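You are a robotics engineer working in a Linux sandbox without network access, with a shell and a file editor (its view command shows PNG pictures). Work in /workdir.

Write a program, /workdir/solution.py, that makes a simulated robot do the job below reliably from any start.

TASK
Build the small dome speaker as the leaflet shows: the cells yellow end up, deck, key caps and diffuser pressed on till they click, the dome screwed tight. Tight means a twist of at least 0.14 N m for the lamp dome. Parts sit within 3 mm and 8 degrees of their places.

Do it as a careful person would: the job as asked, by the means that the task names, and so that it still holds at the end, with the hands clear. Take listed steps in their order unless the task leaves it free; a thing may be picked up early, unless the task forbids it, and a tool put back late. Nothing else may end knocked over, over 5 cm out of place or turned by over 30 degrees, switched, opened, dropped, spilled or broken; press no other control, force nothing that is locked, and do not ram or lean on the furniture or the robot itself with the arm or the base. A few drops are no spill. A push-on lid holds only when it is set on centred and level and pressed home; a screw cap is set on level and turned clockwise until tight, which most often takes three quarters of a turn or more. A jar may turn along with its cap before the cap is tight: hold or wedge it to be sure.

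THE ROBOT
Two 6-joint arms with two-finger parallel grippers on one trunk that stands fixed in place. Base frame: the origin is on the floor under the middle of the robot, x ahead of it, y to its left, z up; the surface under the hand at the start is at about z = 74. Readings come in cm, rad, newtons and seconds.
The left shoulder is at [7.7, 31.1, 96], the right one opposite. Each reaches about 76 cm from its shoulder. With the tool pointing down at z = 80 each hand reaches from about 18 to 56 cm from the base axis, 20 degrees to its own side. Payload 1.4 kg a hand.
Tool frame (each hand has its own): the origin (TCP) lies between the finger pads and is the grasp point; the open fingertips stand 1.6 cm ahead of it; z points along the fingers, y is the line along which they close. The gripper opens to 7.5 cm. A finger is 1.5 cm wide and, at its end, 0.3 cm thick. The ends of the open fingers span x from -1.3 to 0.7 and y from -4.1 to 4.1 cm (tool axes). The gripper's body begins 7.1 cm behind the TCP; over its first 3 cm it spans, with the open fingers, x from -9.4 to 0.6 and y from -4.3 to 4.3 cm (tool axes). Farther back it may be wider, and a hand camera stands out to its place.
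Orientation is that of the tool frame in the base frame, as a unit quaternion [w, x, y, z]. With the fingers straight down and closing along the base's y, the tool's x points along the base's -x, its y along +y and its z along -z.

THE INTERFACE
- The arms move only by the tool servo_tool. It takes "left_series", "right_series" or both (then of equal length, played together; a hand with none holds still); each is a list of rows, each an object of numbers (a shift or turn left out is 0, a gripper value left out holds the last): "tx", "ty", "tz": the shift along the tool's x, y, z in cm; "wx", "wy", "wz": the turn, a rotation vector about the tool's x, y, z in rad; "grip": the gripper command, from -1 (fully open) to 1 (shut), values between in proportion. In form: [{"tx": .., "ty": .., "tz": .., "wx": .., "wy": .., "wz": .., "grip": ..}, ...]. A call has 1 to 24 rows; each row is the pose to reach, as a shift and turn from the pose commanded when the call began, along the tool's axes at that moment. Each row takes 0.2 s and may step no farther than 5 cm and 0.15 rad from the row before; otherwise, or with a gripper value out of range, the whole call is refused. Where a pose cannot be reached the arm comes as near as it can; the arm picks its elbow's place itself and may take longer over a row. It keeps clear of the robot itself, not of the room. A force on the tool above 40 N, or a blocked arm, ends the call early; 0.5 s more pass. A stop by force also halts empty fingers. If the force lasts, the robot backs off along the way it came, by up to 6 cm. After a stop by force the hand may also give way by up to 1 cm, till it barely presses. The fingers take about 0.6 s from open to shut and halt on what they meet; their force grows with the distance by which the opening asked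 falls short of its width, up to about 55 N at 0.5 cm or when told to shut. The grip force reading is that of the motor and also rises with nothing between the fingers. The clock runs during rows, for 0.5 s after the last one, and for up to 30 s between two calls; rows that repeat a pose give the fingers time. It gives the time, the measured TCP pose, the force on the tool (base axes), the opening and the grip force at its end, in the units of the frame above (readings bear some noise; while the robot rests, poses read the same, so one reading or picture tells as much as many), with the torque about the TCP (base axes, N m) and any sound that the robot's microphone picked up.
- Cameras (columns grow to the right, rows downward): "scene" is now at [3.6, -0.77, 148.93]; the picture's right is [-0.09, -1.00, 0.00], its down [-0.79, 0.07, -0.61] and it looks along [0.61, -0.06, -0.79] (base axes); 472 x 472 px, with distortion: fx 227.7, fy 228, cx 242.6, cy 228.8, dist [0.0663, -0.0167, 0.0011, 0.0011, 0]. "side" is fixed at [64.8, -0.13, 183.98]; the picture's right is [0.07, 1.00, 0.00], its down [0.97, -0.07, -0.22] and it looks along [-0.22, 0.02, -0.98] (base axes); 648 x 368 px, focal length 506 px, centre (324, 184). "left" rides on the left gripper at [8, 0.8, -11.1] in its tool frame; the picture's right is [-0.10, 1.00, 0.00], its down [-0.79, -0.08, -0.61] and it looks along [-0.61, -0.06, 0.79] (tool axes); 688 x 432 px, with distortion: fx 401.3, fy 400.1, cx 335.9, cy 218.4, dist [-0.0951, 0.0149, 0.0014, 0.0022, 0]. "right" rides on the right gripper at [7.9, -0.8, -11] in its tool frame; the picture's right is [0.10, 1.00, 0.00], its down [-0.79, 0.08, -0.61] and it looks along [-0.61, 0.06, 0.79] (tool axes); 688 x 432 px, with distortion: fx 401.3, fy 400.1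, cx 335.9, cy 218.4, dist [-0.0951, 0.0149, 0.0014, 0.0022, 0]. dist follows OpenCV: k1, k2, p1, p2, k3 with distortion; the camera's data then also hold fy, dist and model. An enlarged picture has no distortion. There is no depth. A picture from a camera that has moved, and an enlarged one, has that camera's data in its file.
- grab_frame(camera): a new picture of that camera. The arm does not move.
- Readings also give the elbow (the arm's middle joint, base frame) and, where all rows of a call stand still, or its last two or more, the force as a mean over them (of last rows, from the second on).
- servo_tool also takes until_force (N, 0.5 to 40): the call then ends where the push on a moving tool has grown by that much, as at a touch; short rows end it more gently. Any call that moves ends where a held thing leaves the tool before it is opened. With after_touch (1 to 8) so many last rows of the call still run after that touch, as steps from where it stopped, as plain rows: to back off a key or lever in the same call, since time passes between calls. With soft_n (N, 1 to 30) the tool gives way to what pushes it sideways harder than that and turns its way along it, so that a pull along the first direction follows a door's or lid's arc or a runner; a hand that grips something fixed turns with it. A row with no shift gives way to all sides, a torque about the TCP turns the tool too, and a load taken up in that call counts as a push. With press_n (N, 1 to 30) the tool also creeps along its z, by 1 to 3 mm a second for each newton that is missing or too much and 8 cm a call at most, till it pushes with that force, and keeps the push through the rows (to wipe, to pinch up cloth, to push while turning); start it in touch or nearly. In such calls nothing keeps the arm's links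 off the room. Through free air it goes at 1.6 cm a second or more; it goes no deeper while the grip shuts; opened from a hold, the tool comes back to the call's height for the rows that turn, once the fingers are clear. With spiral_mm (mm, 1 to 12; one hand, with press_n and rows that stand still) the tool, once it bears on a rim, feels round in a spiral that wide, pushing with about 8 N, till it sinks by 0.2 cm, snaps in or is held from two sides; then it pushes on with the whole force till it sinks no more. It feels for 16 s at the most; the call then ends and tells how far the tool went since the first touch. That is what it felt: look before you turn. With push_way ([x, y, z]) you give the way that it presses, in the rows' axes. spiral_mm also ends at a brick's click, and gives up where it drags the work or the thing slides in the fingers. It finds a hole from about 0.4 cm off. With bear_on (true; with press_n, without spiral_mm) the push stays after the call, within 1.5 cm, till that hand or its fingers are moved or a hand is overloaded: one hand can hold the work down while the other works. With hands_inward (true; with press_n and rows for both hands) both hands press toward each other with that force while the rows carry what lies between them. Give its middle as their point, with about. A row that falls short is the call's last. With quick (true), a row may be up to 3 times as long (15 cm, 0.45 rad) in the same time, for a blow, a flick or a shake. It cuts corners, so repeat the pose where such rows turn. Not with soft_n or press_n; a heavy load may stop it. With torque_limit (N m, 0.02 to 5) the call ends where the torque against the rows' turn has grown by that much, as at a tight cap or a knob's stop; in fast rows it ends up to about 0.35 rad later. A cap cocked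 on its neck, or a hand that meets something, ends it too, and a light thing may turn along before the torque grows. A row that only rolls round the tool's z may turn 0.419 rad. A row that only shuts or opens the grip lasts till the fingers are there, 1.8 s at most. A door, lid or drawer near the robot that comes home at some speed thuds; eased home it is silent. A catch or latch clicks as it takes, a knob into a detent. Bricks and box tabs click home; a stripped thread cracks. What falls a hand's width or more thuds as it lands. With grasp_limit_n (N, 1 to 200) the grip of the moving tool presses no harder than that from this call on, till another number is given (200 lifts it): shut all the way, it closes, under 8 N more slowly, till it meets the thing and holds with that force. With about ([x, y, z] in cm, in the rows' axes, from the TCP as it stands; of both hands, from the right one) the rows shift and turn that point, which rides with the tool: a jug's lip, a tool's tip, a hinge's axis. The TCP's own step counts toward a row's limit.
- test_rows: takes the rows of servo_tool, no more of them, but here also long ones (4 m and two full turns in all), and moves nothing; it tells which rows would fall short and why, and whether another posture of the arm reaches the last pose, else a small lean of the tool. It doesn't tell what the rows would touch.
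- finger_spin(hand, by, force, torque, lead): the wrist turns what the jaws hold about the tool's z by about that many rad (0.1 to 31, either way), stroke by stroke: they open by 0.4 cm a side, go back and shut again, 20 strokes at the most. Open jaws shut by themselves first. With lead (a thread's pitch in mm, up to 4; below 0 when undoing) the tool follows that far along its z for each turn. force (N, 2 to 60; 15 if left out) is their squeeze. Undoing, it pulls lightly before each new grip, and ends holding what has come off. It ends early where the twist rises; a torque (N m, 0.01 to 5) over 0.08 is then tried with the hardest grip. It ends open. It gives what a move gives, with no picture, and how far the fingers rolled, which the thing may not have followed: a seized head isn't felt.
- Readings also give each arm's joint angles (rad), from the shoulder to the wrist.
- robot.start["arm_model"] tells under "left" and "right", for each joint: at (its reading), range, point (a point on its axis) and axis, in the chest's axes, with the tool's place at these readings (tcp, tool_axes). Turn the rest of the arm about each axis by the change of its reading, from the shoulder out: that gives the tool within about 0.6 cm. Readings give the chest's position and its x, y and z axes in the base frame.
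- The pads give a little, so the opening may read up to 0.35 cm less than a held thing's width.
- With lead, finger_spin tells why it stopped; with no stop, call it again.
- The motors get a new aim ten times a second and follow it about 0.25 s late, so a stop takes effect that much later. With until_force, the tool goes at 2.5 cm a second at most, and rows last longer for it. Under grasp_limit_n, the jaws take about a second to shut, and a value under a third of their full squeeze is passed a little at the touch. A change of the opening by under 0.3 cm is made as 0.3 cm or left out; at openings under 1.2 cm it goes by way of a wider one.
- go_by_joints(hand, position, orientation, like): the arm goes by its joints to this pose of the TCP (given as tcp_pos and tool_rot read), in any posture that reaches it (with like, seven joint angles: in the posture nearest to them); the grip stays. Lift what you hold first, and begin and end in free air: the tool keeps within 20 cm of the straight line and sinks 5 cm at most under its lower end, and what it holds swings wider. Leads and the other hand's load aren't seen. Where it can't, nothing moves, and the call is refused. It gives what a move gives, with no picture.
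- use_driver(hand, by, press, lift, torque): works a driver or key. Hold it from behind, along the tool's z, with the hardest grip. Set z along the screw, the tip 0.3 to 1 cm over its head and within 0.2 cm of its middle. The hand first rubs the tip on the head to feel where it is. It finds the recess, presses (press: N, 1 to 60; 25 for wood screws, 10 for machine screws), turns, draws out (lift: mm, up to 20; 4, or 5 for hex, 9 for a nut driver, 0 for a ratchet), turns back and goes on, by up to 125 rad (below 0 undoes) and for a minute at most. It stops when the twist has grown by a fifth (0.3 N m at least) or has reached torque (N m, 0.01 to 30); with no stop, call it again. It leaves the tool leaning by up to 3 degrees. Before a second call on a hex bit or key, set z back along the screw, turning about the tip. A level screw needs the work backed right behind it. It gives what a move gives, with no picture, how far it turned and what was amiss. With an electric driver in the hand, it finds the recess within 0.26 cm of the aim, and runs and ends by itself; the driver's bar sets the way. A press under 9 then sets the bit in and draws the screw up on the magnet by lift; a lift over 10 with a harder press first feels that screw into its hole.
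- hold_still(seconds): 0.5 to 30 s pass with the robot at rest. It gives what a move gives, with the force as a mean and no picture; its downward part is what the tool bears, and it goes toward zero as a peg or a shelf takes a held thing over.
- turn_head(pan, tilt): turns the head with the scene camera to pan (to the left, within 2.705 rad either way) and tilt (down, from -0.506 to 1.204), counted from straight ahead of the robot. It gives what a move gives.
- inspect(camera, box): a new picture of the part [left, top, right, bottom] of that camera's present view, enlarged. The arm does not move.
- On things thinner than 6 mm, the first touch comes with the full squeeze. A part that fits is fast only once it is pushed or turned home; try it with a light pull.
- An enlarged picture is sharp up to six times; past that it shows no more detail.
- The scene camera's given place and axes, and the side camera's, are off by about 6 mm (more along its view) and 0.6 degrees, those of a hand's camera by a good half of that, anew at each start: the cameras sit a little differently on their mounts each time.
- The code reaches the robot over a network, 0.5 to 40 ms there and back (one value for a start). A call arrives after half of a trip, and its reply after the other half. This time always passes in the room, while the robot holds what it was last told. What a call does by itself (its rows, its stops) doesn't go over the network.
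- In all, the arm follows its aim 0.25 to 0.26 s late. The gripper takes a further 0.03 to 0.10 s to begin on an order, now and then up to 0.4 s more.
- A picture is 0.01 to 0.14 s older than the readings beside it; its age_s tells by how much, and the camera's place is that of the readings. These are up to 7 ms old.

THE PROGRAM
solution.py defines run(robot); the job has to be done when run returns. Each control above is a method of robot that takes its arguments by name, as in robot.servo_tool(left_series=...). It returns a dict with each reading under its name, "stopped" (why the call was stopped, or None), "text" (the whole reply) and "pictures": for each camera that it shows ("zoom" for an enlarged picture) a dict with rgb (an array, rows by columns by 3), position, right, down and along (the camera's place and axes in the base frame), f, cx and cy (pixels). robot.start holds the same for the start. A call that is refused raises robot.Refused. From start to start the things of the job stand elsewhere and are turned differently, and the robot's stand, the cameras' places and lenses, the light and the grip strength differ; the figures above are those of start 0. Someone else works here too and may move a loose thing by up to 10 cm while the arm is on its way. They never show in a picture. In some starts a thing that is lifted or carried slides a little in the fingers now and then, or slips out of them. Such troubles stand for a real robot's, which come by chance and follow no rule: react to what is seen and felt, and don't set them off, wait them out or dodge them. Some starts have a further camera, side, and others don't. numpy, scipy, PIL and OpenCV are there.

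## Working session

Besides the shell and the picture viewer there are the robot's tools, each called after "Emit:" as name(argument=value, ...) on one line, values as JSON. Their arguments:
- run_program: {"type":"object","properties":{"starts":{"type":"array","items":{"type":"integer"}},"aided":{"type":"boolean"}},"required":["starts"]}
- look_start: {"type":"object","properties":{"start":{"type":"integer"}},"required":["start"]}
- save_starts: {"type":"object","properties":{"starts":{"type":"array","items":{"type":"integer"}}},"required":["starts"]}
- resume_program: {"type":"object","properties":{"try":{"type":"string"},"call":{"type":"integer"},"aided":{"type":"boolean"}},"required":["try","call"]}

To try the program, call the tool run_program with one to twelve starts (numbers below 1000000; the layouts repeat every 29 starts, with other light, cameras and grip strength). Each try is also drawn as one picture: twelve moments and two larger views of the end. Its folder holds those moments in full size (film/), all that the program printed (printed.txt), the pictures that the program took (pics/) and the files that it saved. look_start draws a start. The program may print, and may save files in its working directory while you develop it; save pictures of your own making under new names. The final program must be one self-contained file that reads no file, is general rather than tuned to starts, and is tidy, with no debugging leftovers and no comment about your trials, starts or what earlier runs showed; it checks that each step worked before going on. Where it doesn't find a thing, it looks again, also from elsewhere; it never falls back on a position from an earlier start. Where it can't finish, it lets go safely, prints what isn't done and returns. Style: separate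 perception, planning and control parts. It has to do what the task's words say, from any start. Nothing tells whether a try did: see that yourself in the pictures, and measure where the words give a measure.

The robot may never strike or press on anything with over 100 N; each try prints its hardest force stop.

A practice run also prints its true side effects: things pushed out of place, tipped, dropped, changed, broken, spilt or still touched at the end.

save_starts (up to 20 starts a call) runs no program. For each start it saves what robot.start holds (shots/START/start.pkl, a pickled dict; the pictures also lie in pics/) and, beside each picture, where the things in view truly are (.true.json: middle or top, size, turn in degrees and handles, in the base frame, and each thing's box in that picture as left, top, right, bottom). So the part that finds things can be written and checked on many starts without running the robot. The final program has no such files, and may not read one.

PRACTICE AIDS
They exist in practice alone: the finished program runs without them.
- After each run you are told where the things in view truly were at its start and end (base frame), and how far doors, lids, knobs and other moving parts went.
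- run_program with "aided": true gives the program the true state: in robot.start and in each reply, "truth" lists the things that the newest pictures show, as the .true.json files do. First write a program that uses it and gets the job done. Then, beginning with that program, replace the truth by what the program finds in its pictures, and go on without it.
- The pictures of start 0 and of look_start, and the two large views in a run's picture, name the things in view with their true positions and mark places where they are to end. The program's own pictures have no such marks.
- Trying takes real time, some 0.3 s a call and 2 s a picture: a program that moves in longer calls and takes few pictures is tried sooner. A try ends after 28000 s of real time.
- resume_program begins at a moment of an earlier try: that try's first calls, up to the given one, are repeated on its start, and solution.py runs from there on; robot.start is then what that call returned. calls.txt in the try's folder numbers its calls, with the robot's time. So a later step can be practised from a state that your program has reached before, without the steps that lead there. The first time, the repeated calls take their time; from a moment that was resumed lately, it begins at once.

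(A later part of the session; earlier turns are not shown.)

Emit:
run_program(starts=[0,1,2], aided=true)

```text
start 0: the program ran to its end; ended at 315 s after 283 calls; force stops 0; side effects: lamp dome is still touched; picture: runs/012_start0/film.png
truly, at the start (base frame, cm): speaker foot middle [49.0, -6.7, 79.2], turned 94.0 degrees; battery cell middle [44.7, 22.7, 76.1], turned -90.0 degrees; battery cell middle [44.7, 17.2, 76.1], turned -90.0 degrees; circuit board middle [54.0, 23.2, 75.1], turned -65.0 degrees; spacer sleeve middle [44.7, 33.7, 75.2], turned -90.0 degrees; spacer sleeve middle [44.7, 28.2, 75.2], turned -90.0 degrees; speaker driver middle [54.0, 35.2, 75.4], turned -120.0 degrees; grille sleeve middle [50.4, -40.2, 78.9], turned -102.0 degrees; lamp deck middle [53.7, -26.1, 75.4], turned -67.0 degrees; power key cap middle [45.4, -19.7, 74.9], turned -102.0 degrees; light key cap middle [44.4, -24.1, 74.9], turned -102.0 degrees; light diffuser middle [40.7, -41.2, 76.3], turned -102.0 degrees; lamp dome middle [43.8, -31.8, 77.6], turned -102.0 degrees; right speaker tray middle [48.9, -31.7, 74.7], turned -102.0 degrees; left speaker tray middle [50.5, 27.7, 74.7], turned -90.0 degrees
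truly, at the end (base frame, cm): speaker foot middle [31.8, 0.5, 79.2], turned -127.0 degrees; battery cell middle [44.7, 22.7, 76.1], turned -90.0 degrees; battery cell middle [44.7, 17.2, 76.1], turned -90.0 degrees; circuit board middle [54.0, 23.2, 75.1], turned -65.0 degrees; spacer sleeve middle [44.7, 33.7, 75.2], turned -90.0 degrees; spacer sleeve middle [44.7, 28.2, 75.2], turned -90.0 degrees; speaker driver middle [54.0, 35.2, 75.4], turned -120.0 degrees; grille sleeve middle [31.9, 0.5, 79.5], turned -83.0 degrees; lamp deck middle [31.8, 0.5, 84.6], turned -127.0 degrees; power key cap middle [45.4, -19.7, 74.9], turned -102.0 degrees; light key cap middle [44.4, -24.1, 74.9], turned -102.0 degrees; light diffuser middle [40.7, -41.2, 76.3], turned -102.0 degrees; lamp dome middle [31.8, 0.5, 87.9], turned 97.0 degrees; left speaker tray middle [50.5, 27.7, 74.7], turned -90.0 degrees; right speaker tray middle [48.9, -31.7, 74.7], turned -102.0 degrees; speaker leaflet middle [76.1, -2.2, 87.3], turned -96.0 degrees

start 1: the program ran to its end; ended at 359 s after 330 calls; force stops 0; side effects: none; picture: runs/012_start1/film.png
truly, at the start (base frame, cm): speaker foot middle [57.6, -11.0, 79.2], turned 130.0 degrees; battery cell middle [44.7, 12.7, 76.1], turned -90.0 degrees; battery cell middle [44.7, 7.2, 76.1], turned -90.0 degrees; circuit board middle [54.0, 13.2, 75.1], turned -65.0 degrees; spacer sleeve middle [44.7, 23.7, 75.2], turned -90.0 degrees; spacer sleeve middle [44.7, 18.2, 75.2], turned -90.0 degrees; speaker driver middle [54.0, 25.2, 75.4], turned -120.0 degrees; grille sleeve middle [56.3, -47.7, 78.9], turned -85.0 degrees; lamp deck middle [55.3, -33.3, 75.4], turned -50.0 degrees; power key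 cap middle [45.4, -29.7, 74.9], turned -85.0 degrees; light key cap middle [45.8, -34.2, 74.9], turned -85.0 degrees; light diffuser middle [47.5, -51.6, 76.3], turned -85.0 degrees; lamp dome middle [47.5, -41.7, 77.6], turned -85.0 degrees; right speaker tray middle [52.4, -40.1, 74.7], turned -85.0 degrees; left speaker tray middle [50.5, 17.7, 74.7], turned -90.0 degrees
truly, at the end (base frame, cm): speaker foot middle [32.2, 0.0, 79.2], turned -102.0 degrees; battery cell middle [44.7, 12.7, 76.1], turned -90.0 degrees; battery cell middle [44.7, 7.2, 76.1], turned -90.0 degrees; circuit board middle [54.0, 13.2, 75.1], turned -65.0 degrees; spacer sleeve middle [44.7, 23.7, 75.2], turned -90.0 degrees; spacer sleeve middle [44.7, 18.2, 75.2], turned -90.0 degrees; speaker driver middle [54.0, 25.2, 75.4], turned -120.0 degrees; grille sleeve middle [32.2, 0.0, 79.5], turned -30.0 degrees; lamp deck middle [32.2, 0.0, 84.6], turned -102.0 degrees; light diffuser middle [47.5, -51.6, 76.3], turned -85.0 degrees; lamp dome middle [32.2, 0.0, 87.7], turned -28.0 degrees; left speaker tray middle [50.5, 17.7, 74.7], turned -90.0 degrees

start 2: the program ran to its end; ended at 104 s after 77 calls; force stops 0; side effects: none; picture: runs/012_start2/film.png
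truly, at the start (base frame, cm): speaker foot middle [48.2, -15.2, 79.2], turned -96.0 degrees; battery cell middle [44.7, 7.7, 76.1], turned -90.0 degrees; battery cell middle [44.7, 2.2, 76.1], turned -90.0 degrees; circuit board middle [54.0, 8.2, 75.1], turned -65.0 degrees; spacer sleeve middle [44.7, 18.7, 75.2], turned -90.0 degrees; spacer sleeve middle [44.7, 13.2, 75.2], turned -90.0 degrees; speaker driver middle [54.0, 20.2, 75.4], turned -120.0 degrees; grille sleeve middle [53.0, -52.8, 78.9], turned -99.0 degrees; lamp deck middle [55.5, -38.5, 75.4], turned -64.0 degrees; power key cap middle [46.8, -32.6, 74.9], turned -99.0 degrees; light key cap middle [46.1, -37.0, 74.9], turned -99.0 degrees; light diffuser middle [43.4, -54.3, 76.3], turned -99.0 degrees; lamp dome middle [45.9, -44.8, 77.6], turned -99.0 degrees; right speaker tray middle [51.1, -44.4, 74.7], turned -99.0 degrees; left speaker tray middle [50.5, 12.7, 74.7], turned -90.0 degrees
truly, at the end (base frame, cm): speaker foot middle [32.4, -0.3, 79.2], turned -80.0 degrees; battery cell middle [44.7, 7.7, 76.1], turned -90.0 degrees; battery cell middle [44.7, 2.2, 76.1], turned -90.0 degrees; circuit board middle [54.0, 8.2, 75.1], turned -65.0 degrees; spacer sleeve middle [44.7, 18.7, 75.2], turned -90.0 degrees; spacer sleeve middle [44.7, 13.2, 75.2], turned -90.0 degrees; speaker driver middle [54.0, 20.2, 75.4], turned -120.0 degrees; grille sleeve middle [54.1, -48.4, 78.9], turned -90.0 degrees; lamp deck middle [55.5, -38.5, 75.4], turned -64.0 degrees; light diffuser middle [43.4, -54.3, 76.3], turned -99.0 degrees; lamp dome middle [45.9, -44.8, 77.6], turned -99.0 degrees; right speaker tray middle [51.1, -44.4, 74.7], turned -99.0 degrees; left speaker tray middle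 [50.5, 12.7, 74.7], turned -90.0 degrees; olive stock carton middle [89.0, -58.0, 79.5], turned -92.0 degrees; speaker leaflet middle [77.1, -13.5, 87.3], turned -83.0 degrees
EXC ~~~~~~~~^^^^^^
  File "solution.py", line 1709, in fit
    transfer = self.take(arm, part, lambda: plan_transfer(world, hand, part, world.seat(part), spins))
  File "solution.py", line 1638, in take
    raise Trouble(f"the jaws missed the {part.name}")
<run_path>.Trouble: the jaws missed the grille
```

```bash
cd /workdir; for s in 0 1; do echo start $s; sed -n '/seated dome/,$p' runs/012_start$s/log.txt | grep -v "sight\|fingers" | awk '!/ turn /|| NR%2==0' | sed 's/np.float64//g; s/ gap.*//' | cut -c1-150; done; tail -22 runs/012_start2/log.txt | head -8 | cut -c1-200
```

```text
start 0
[185 210s] REPORT seated dome 0.6430517818423738
[185 210s] stroke 0 range -120.3211369774729
[188 213s] turn 10 a -10.3 lag 0.84 z 0.593 F [-0.1 -0.2  7.2] T [-0.12  0.17  0.06]
[190 215s] turn 28 a -27.5 lag 0.69 z 0.594 F [2.6 3.9 7.6] T [-0.19  0.26  0.03]
[192 217s] turn 45 a -44.7 lag 0.69 z 0.558 F [-0.4 -3.5  6.6] T [-0.07  0.26  0.07]
[194 219s] turn 62 a -61.9 lag 0.55 z 0.572 F [1.8 1.7 7.4] T [0.07 0.21 0.08]
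[196 220s] turn 79 a -79.1 lag 0.90 z 0.542 F [1.6 0.4 7.8] T [0.07 0.21 0.05]
[198 222s] turn 96 a -96.3 lag 0.48 z 0.500 F [ 1.4 -0.9  8.5] T [0.23 0.06 0.08]
[200 224s] turn 113 a -113.4 lag 0.21 z 0.479 F [ 0.6 -1.4  8.7] T [ 0.18 -0.14  0.07]
[204 227s]   truth [('lamp deck', -93.0, [32.5, 0.6, 84.6]), ('lamp dome', -164.0, [32.5, 0.6, 88.2])]
[209 239s] clamp
[209 239s] stroke 1 range -229.18311805232938
[212 242s] turn 139 a -17.2 lag 0.60 z 0.301 F [1.5 1.5 5.9] T [ 0.07 -0.08  0.04]
[214 244s] turn 156 a -34.4 lag 0.70 z 0.299 F [-1.8 -3.1  5.8] T [ 0.15 -0.14  0.07]
[216 246s] turn 167 a -44.7 lag 0.68 z 0.306 F [-0.6 -0.5  5.2] T [ 0.07 -0.17  0.04]
[218 248s] turn 184 a -61.9 lag 0.93 z 0.257 F [-5.5 -5.5  3.8] T [ 0.23 -0.16  0.06]
[220 250s] turn 201 a -79.1 lag 0.83 z 0.248 F [-2.3 -1.2  4.4] T [-0.02 -0.12  0.05]
[222 252s] turn 218 a -96.3 lag 1.15 z 0.243 F [-2. -2.  5.] T [-0.04 -0.13  0.06]
[224 254s] turn 235 a -113.4 lag 1.00 z 0.251 F [-0.5  1.1  5.9] T [-0.05 -0.25  0.1 ]
[226 255s] turn 246 a -123.8 lag 0.96 z 0.219 F [-3.8 -3.6  7.1] T [-0.2  -0.21  0.11]
[228 257s] turn 256 a -134.1 lag 0.75 z 0.232 F [0.7 1.  6.7] T [-0.2  -0.08  0.06]
[230 259s] turn 273 a -151.3 lag 0.73 z 0.239 F [0.  0.  6.5] T [-0.15  0.14  0.1 ]
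[232 261s] turn 284 a -161.6 lag 0.82 z 0.226 F [3.3 3.2 8.1] T [-0.23  0.14  0.06]
[234 263s] turn 301 a -178.8 lag 0.63 z 0.218 F [2.6 2.9 8.8] T [-0.22  0.21  0.05]
[236 264s] turn 318 a -196.0 lag 0.54 z 0.183 F [-0.2 -0.8  6.2] T [-0.13  0.22  0.08]
[238 266s] turn 335 a -213.1 lag 0.60 z 0.176 F [1.1 1.6 7.3] T [-0.01  0.05  0.07]
[240 268s] turn 352 a -230.3 lag 0.33 z 0.169 F [1.6 1.8 8. ] T [-0.32  0.19  0.04]
[243 270s]   truth [('lamp deck', -106.0, [32.7, 0.7, 84.6]), ('lamp dome', -34.0, [32.7, 0.7, 88.1])]
[248 282s] clamp
[248 282s] stroke 2 range -229.18311805232938
[250 284s] turn 361 a -8.6 lag 0.74 z 0.143 F [-2.7 -3.7  7. ] T [-0.27  0.12  0.  ]
[252 286s] turn 378 a -25.8 lag 0.57 z 0.152 F [-0.2 -0.9  6.6] T [-0.22  0.17  0.05]
[254 288s] turn 395 a -43.0 lag 0.95 z 0.152 F [-1.9 -4.2  6.7] T [-0.15  0.29  0.03]
[256 290s] turn 413 a -60.2 lag 0.98 z 0.127 F [-1.7 -4.5  6.3] T [0.04 0.18 0.06]
[258 292s] turn 423 a -70.5 lag 0.89 z 0.120 F [ 0.2 -1.3  6.2] T [0.03 0.21 0.07]
[260 294s] turn 440 a -87.7 lag 0.86 z 0.138 F [-0.2 -3.2  6.1] T [0.13 0.14 0.04]
[262 296s] turn 457 a -104.9 lag 0.83 z 0.142 F [-1.2 -3.2  6. ] T [0.15 0.03 0.05]
[264 298s] turn 474 a -122.0 lag 0.97 z 0.144 F [-0.2 -1.5  6.9] T [0.21 0.03 0.11]
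[266 300s] turn 485 a -132.4 lag 0.87 z 0.122 F [-3.4 -3.9  5.9] T [ 0.18 -0.07  0.09]
[268 301s] turn 502 a -149.5 lag 1.26 z 0.161 F [ 0.5 -0.6  7.9] T [ 0.19 -0.02  0.06]
[270 303s] turn 519 a -166.7 lag 1.34 z 0.153 F [-0.9 -2.3  7.6] T [ 0.14 -0.16  0.04]
[272 305s] turn 536 a -183.9 lag 0.82 z 0.151 F [1.  1.  7.8] T [ 0.1  -0.11  0.07]
[274 307s] turn 553 a -201.1 lag 1.19 z 0.128 F [ 0.  -0.2  9.1] T [ 0.15 -0.14  0.05]
[276 309s] turn 571 a -218.3 lag 1.24 z 0.114 F [-1.4 -0.3  8. ] T [ 0.02 -0.17  0.09]
[278 311s] TEXT servo_tool right hand out of reach, approached as far as the arm can: row 2 (row 2: joint 6 at its end (1 is at the shoulder); short b
[283 315s] REPORT placed dome True [-0.05 -0.04 -0.04 -0.01 -0.01  0.76]
[283 315s] end; pictures 54 cpu 47 real 540
start 1
[190 212s] REPORT seated dome 0.5247936277706629
[190 212s] stroke 0 range -120.3211369774729
[193 215s] turn 17 a -17.2 lag 0.59 z 0.397 F [ 0.5  1.2 14.1] T [0.06 0.04 0.06]
[195 217s] turn 34 a -34.4 lag 0.82 z 0.393 F [ 1.2  2.2 15.8] T [-0.11 -0.07  0.03]
[197 219s] turn 52 a -51.6 lag 0.74 z 0.364 F [ 0.9  0.4 14.8] T [-0.15  0.14  0.06]
[199 221s] turn 69 a -68.8 lag 0.66 z 0.331 F [ 0.9 -1.  13.6] T [-0.25  0.02  0.09]
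[201 223s] turn 86 a -85.9 lag 0.41 z 0.337 F [ 1.1  1.3 14.5] T [-0.32  0.17  0.06]
[203 225s] turn 103 a -103.1 lag 0.35 z 0.303 F [-0.8 -0.6 14.6] T [-0.41  0.1   0.06]
[205 226s] turn 120 a -120.3 lag 0.39 z 0.307 F [ 0.1 -1.2 15.1] T [-0.32  0.25  0.1 ]
[209 229s]   truth [('lamp deck', -90.0, [32.6, -0.5, 84.6]), ('lamp dome', -138.0, [32.6, -0.5, 88.2])]
[214 241s] clamp
[214 241s] stroke 1 range -223.4535401010212
[217 244s] turn 139 a -17.2 lag 0.62 z 0.205 F [-2.9 -3.9 13.7] T [ 0.37 -0.07  0.09]
[219 246s] turn 156 a -34.4 lag 0.84 z 0.201 F [-2.5 -3.4 14. ] T [ 0.35 -0.18  0.06]
[221 248s] turn 174 a -51.6 lag 0.70 z 0.205 F [-0.4  1.3 14.9] T [ 0.13 -0.13  0.06]
[223 250s] turn 191 a -68.8 lag 1.34 z 0.193 F [-0.1  0.8 12.8] T [-0.22  0.18  0.03]
[225 252s] turn 208 a -85.9 lag 0.98 z 0.153 F [-1.1 -0.4 13.5] T [-0.08 -0.05  0.05]
[227 254s] turn 225 a -103.1 lag 0.87 z 0.145 F [-0.7 -0.2 12.9] T [0.04 0.13 0.09]
[229 256s] turn 242 a -120.3 lag 0.64 z 0.132 F [-1.2 -1.7 12.8] T [-0.11 -0.03  0.05]
[231 258s] turn 260 a -137.5 lag 0.68 z 0.147 F [-0.4 -0.4 14.4] T [ 0.3  -0.11  0.09]
[233 260s] turn 277 a -154.7 lag 0.98 z 0.096 F [ 0.4  0.5 15.3] T [ 0.17 -0.15  0.08]
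[235 262s] turn 294 a -171.9 lag 0.72 z 0.119 F [ 3.   2.9 14.6] T [-0.05  0.11  0.07]
[237 263s] turn 311 a -189.1 lag 0.32 z 0.050 F [-0.6 -2.6 14.1] T [-0.12  0.36  0.09]
[239 265s] turn 328 a -206.3 lag 0.66 z 0.056 F [ 0.2  1.4 15. ] T [-0.08  0.02  0.06]
[241 267s] turn 345 a -223.5 lag 0.31 z 0.023 F [-1.7 -2.3 14.9] T [ 0.14 -0.15  0.  ]
[245 270s]   truth [('lamp deck', -91.0, [32.6, -0.5, 84.6]), ('lamp dome', -7.0, [32.6, -0.5, 88.0])]
[250 282s] clamp
[250 282s] stroke 2 range -229.18311805232938
[253 286s] turn 371 a -17.2 lag 2.09 z -0.055 F [-1.4 -1.  14.8] T [-0.17  0.09  0.04]
[255 287s] turn 388 a -34.4 lag 1.95 z -0.066 F [-0.2 -0.9 14.8] T [0.08 0.1  0.07]
[257 289s] turn 406 a -51.6 lag 2.06 z -0.080 F [-0.2 -1.4 12.6] T [0.13 0.14 0.04]
[259 291s] turn 423 a -68.8 lag 2.20 z -0.056 F [ 0.9  1.6 14.9] T [0.06 0.01 0.1 ]
[261 293s] turn 433 a -79.1 lag 2.13 z -0.061 F [-0.2  0.1 13.2] T [ 0.06 -0.01  0.07]
[263 295s] turn 450 a -96.3 lag 1.95 z -0.105 F [-0.2  0.5 14.6] T [ 0.28 -0.09  0.02]
[265 296s] turn 468 a -113.4 lag 2.30 z -0.103 F [-0.9 -1.8 12.3] T [ 0.25 -0.17  0.05]
[267 298s] turn 485 a -130.6 lag 2.06 z -0.127 F [ 0.2  0.5 15.1] T [ 0.07 -0.06  0.08]
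[269 300s] turn 502 a -147.8 lag 2.16 z -0.146 F [-0.8  0.2 14.7] T [ 0.34 -0.25  0.07]
[271 302s] turn 519 a -165.0 lag 2.33 z -0.159 F [ 0.1  0.3 14.7] T [ 0.29 -0.18  0.06]
[273 304s] turn 536 a -182.2 lag 2.42 z -0.175 F [ 0.4 -0.4 13.5] T [ 0.36 -0.27  0.04]
[275 306s] turn 553 a -199.4 lag 2.16 z -0.213 F [-0.3 -1.8 14.2] T [ 0.24 -0.26  0.08]
[277 308s] turn 571 a -216.6 lag 2.13 z -0.231 F [-1.9 -0.4 13.9] T [ 0.01 -0.45  0.03]
[279 309s] turn 588 a -233.8 lag 2.40 z -0.244 F [-2.7 -0.5 13.5] T [-0.07 -0.39  0.02]
[282 311s]   truth [('lamp deck', -91.0, [32.6, -0.5, 84.6]), ('lamp dome', 123.0, [32.6, -0.5, 87.9])]
[287 324s] clamp
[287 324s] stroke 3 range -223.4535401010212
[289 326s] turn 590 a -1.7 lag 2.54 z -0.411 F [-1.2  1.  15. ] T [-0.39  0.24  0.04]
[291 328s] turn 607 a -18.9 lag 2.10 z -0.391 F [ 0.4 -0.7 15.5] T [-0.42  0.34  0.02]
[293 330s] turn 624 a -36.1 lag 2.21 z -0.381 F [-0.8 -0.9 14.6] T [-0.27  0.37  0.09]
[295 332s] turn 641 a -53.3 lag 2.05 z -0.428 F [ 0.2 -0.7 15. ] T [-0.08  0.33  0.07]
[297 333s] turn 658 a -70.5 lag 2.14 z -0.436 F [ 1.  -0.8 15.9] T [-0.13  0.46  0.06]
[299 335s] turn 676 a -87.7 lag 2.24 z -0.456 F [-0.9 -3.3 13.8] T [0.12 0.23 0.07]
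[301 337s] turn 693 a -104.9 lag 2.05 z -0.449 F [ 0.5  1.6 14.4] T [ 0.09 -0.02  0.09]
[303 339s] turn 710 a -122.0 lag 2.64 z -0.480 F [-0.1 -0.6 12.9] T [0.37 0.   0.17]
[304 339s]   truth [('lamp deck', -92.0, [32.6, -0.5, 84.6]), ('lamp dome', 3.0, [32.6, -0.5, 87.8])]
[305 340s] turn 712 a -123.8 lag 2.65 z -0.480 F [ 0.3  0.7 14.6] T [ 0.27 -0.1   0.09]
[307 342s] turn 722 a -134.1 lag 2.91 z -0.473 F [-0.2  1.2 13.6] T [ 0.29 -0.14  0.16]
[309 343s]   truth [('lamp deck', -93.0, [32.5, -0.5, 84.6]), ('lamp dome', -9.0, [32.5, -0.4, 87.7])]
[311 345s] turn 727 a -139.2 lag 3.03 z -0.455 F [-1.7  1.  13.6] T [ 0.29 -0.36  0.2 ]
[313 346s]   truth [('lamp deck', -97.0, [32.4, -0.2, 84.6]), ('lamp dome', -15.0, [32.4, -0.2, 87.8])]
[315 348s] turn 732 a -144.4 lag 3.75 z -0.489 F [ 0.2 -0.4 13.1] T [ 0.26 -0.3   0.22]
[317 349s]   truth [('lamp deck', -98.0, [32.3, -0.2, 84.6]), ('lamp dome', -19.0, [32.4, -0.2, 87.7])]
[319 351s] turn 737 a -149.5 lag 3.57 z -0.482 F [-2.7 -1.6 12.4] T [ 0.3  -0.29  0.24]
[321 352s]   truth [('lamp deck', -100.0, [32.3, -0.1, 84.6]), ('lamp dome', -25.0, [32.3, -0.1, 87.7])]
[323 354s] turn 743 a -154.7 lag 4.25 z -0.487 F [-0.1 -0.4 15.6] T [ 0.26 -0.27  0.38]
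[325 355s]   truth [('lamp deck', -103.0, [32.2, 0.0, 84.6]), ('lamp dome', -29.0, [32.2, 0.0, 87.7])]
[330 359s] REPORT placed dome True [ 0.    0.02  0.06 -0.01  0.    2.25]
[330 359s] end; pictures 61 cpu 49 real 622
[66 95s]   sight p24 r grille OK sc 0.56 n 233 col 0.87 sur 18 d [0.09 3.14 0.17] [-0.5  0.1 -1.1] err [-0.32 -0.8  -0.2 ]  lean 0.5/0
[67 96s] lower r to 1.80 left 1.85 miss [-0.29 -1.39  1.85] [-0.5   0.76 -0.36] F [ 5.4 -1.6  0.5]
[68 96s]   sight p25 r grille OK sc 0.64 n 262 col 0.72 sur 23 d [-0.03 -0.12  0.15] [-0.4 -0.1 -0.3] err [-0.33 -0.85 -0.24]  lean 0.6/0
[76 103s] lower r to 0.00 left -0.03 miss [-0.08  0.04 -0.03] [ 0.12  0.44 -0.12] F [-2.4  1.6 -0.5]
[77 104s] clamp gap 0.0
[77 104s] EXC Traceback (most recent call last):
  File "solution.py", line 1872, in run
    try: _run(Spy(robot))
```

```bash
cd /workdir; ls; ls src dev runs; wc -l src/*; cat mk.sh; cat src/00_head.py src/05_kin.py
```

```text
__pycache__
dev
mk.sh
pics
runs
shots
solution.py
src
start0
dev:
an1.py
base.py
cal1.pkl
cal1.py
cal2.py
col.py
dims.py
exp1.py
exp2.py
exp_dome.py
find1.py
find2.py
find3.py
fing.py
fing2.py
kin.py
label.py
label2.py
label3.py
label4.py
mont.py
plan1.py
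tail.py
tk.py
tk2.py

runs:
002_start0
003_start7
004_start7
005_start7
006_start0
007_start0
008_start14
008_start18
008_start2
009_start0
009_start1
009_start2
010_start1
010_start11
010_start13
010_start17
010_start4
010_start5
010_start6
010_start8
011_start0
011_start1
011_start2
012_start0
012_start1
012_start2

src:
00_head.py
05_kin.py
10_shape.py
15_parts.py
16_specs.py
20_view.py
22_fit.py
25_world.py
30_plan.py
40_control.py
50_build.py
  104 src/00_head.py
   52 src/05_kin.py
  176 src/10_shape.py
   90 src/15_parts.py
   68 src/16_specs.py
  184 src/20_view.py
  182 src/22_fit.py
  317 src/25_world.py
  233 src/30_plan.py
  143 src/40_control.py
  244 src/50_build.py
 1793 total
#!/bin/bash
cd /workdir; cat src/*.py "$@" > solution.py; python3 -m py_compile solution.py && wc -l solution.py
"""Builds the small dome speaker of the leaflet with two arms.

The file has five parts: geometry helpers, the shapes of the parts, perception,
motion planning and arm control, and the assembly itself.
Lengths are in cm, angles in rad, poses are 4 x 4 matrices.
"""
from copy import copy
from dataclasses import dataclass
from itertools import product

import cv2
import numpy as np
from scipy.spatial import ConvexHull
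from scipy.spatial.distance import cdist
from scipy.spatial.transform import Rotation

DEG = np.pi / 180


# ======================================================================
# Geometry helpers
# ======================================================================

def rot(vector):
    return cv2.Rodrigues(np.array(vector, float))[0]


def rotvec(matrix):
    skew = 0.5 * np.array([matrix[2, 1] - matrix[1, 2], matrix[0, 2] - matrix[2, 0], matrix[1, 0] - matrix[0, 1]])
    sine, cosine = np.sqrt(skew @ skew), 0.5 * (matrix[0, 0] + matrix[1, 1] + matrix[2, 2] - 1)
    if cosine < -0.9:
        return Rotation.from_matrix(matrix).as_rotvec()
    return skew * np.arctan2(sine, cosine) / max(sine, 1e-12)


def pose(position=(0, 0, 0), rotation=None):
    out = np.eye(4)
    out[:3, 3] = position
    if rotation is not None:
        out[:3, :3] = rotation
    return out


def upright(x, y, z, yaw=0.0):
    return pose((x, y, z), rot((0, 0, yaw)))


def inverse(frame):
    return pose(-frame[:3, :3].T @ frame[:3, 3], frame[:3, :3].T)


def apply(frame, points):
    return np.asarray(points, float) @ frame[:3, :3].T + frame[:3, 3]


def shifted(frame, shift):
    """The frame moved along the axes of its parent."""
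    return pose(frame[:3, 3] + shift, frame[:3, :3])


def nudged(frame, step):
    """The frame shifted (step[:3]) and turned (step[3:]) along its own axes."""
    return frame @ pose(step[:3], rot(step[3:]))


def difference(frame, other):
    """The step that nudges frame into other."""
    between = inverse(frame) @ other
    return np.r_[between[:3, 3], rotvec(between[:3, :3])]


def unit(vectors):
    vectors = np.asarray(vectors, float)
    return vectors / (np.linalg.norm(vectors, axis=-1, keepdims=True) + 1e-12)


def wrap(angle):
    return (angle + np.pi) % (2 * np.pi) - np.pi


def yaw_of(frame):
    return float(np.arctan2(frame[1, 0] - frame[0, 1], frame[0, 0] + frame[1, 1]))


def lean_of(frame):
    return float(np.arccos(np.clip(frame[2, 2], -1, 1)))


def turn_between(a, b):
    """The shortest rotation that takes direction a to direction b."""
    a, b = unit(a), unit(b)
    axis = np.cross(a, b)
    return rot(unit(axis) * np.arctan2(np.linalg.norm(axis), a @ b))


def variances(*sigmas):
    return np.diag(np.square(sigmas, dtype=float))


def spread_about(frame, pivot, sigmas):
    """Covariance along a frame's own axes of shifts along, and turns about a pivot in, its parent's axes."""
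    back = frame[:3, :3].T
    carry = np.block([[back, back @ np.cross(np.eye(3), frame[:3, 3] - pivot).T], [np.zeros((3, 3)), back]])
    return carry @ variances(*sigmas) @ carry.T


def hand_rotation(heading, tilt):
    """Fingers down with their jaws level, leaning forward by tilt toward heading; the camera is behind them."""
    return rot((0, 0, heading)) @ np.diag([-1.0, 1.0, -1.0]) @ rot((0, -tilt, 0))


class Kinematics:
    """The six joints of one arm, from the model that the robot gives."""

    JOINTS = [0, 1, 3, 4, 5, 6]

    def __init__(self, start, side):
        model = start["arm_model"][side]
        chest = pose(start["chest position"], np.transpose(start["chest axes"]))
        self.zero = np.array(model["at"], float)[self.JOINTS]
        self.limits = np.array(model["range"], float)[self.JOINTS]
        self.points = apply(chest, model["point"])[self.JOINTS]
        self.axes = unit(np.array(model["axis"]) @ chest[:3, :3].T)[self.JOINTS]
        tool = chest @ pose(model["tcp"], np.transpose(model["tool_axes"]))
        self.tool = pose(tool[:3, 3], Rotation.from_matrix(tool[:3, :3]).as_matrix())
        self.base = self.points[0, :2]

    def forward(self, joints):
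        """The tool's pose, its Jacobian (base axes) and the places of the joints."""
        turn, shift, axes, points = np.eye(3), np.zeros(3), np.empty((6, 3)), np.empty((6, 3))
        for i, angle in enumerate(joints - self.zero):
            axes[i], points[i] = turn @ self.axes[i], turn @ self.points[i] + shift
            turn = turn @ rot(self.axes[i] * angle)
            shift = points[i] - turn @ self.points[i]
        tool = pose(shift, turn) @ self.tool
        return tool, np.vstack([np.cross(axes, tool[:3, 3] - points).T, axes.T]), points

    def bearing(self, position):
        return float(np.arctan2(position[1] - self.base[1], position[0] - self.base[0]))

    def solve(self, target, joints=None):
        """Joint angles for a tool pose, elbow up, or None. They may lie outside the limits."""
        if joints is None:
            swing = self.axes[0, 2] * (self.bearing(target[:3, 3]) - self.bearing(self.tool[:3, 3]))
            joints = np.array([self.zero[0] + swing, 0.6, 1.2, 1.1, 1.57, 0.0])
            joints[5] = difference(self.forward(joints)[0], target)[5] * (self.axes[5] @ self.tool[:3, 2])
        scale = np.array([1, 1, 1, 20, 20, 20.0])
        for _ in range(25):
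            tool, jacobian, _ = self.forward(joints)
            miss = scale * np.r_[target[:3, 3] - tool[:3, 3], rotvec(target[:3, :3] @ tool[:3, :3].T)]
            if miss @ miss < 1e-6:
                return np.r_[joints[:5], wrap(joints[5])]
            jacobian = jacobian * scale[:, None]
            step = np.linalg.solve(jacobian.T @ jacobian + 0.3 * np.eye(6), jacobian.T @ miss)
            joints = joints + step * min(1.0, 0.5 / np.abs(step).max())
        return None
```

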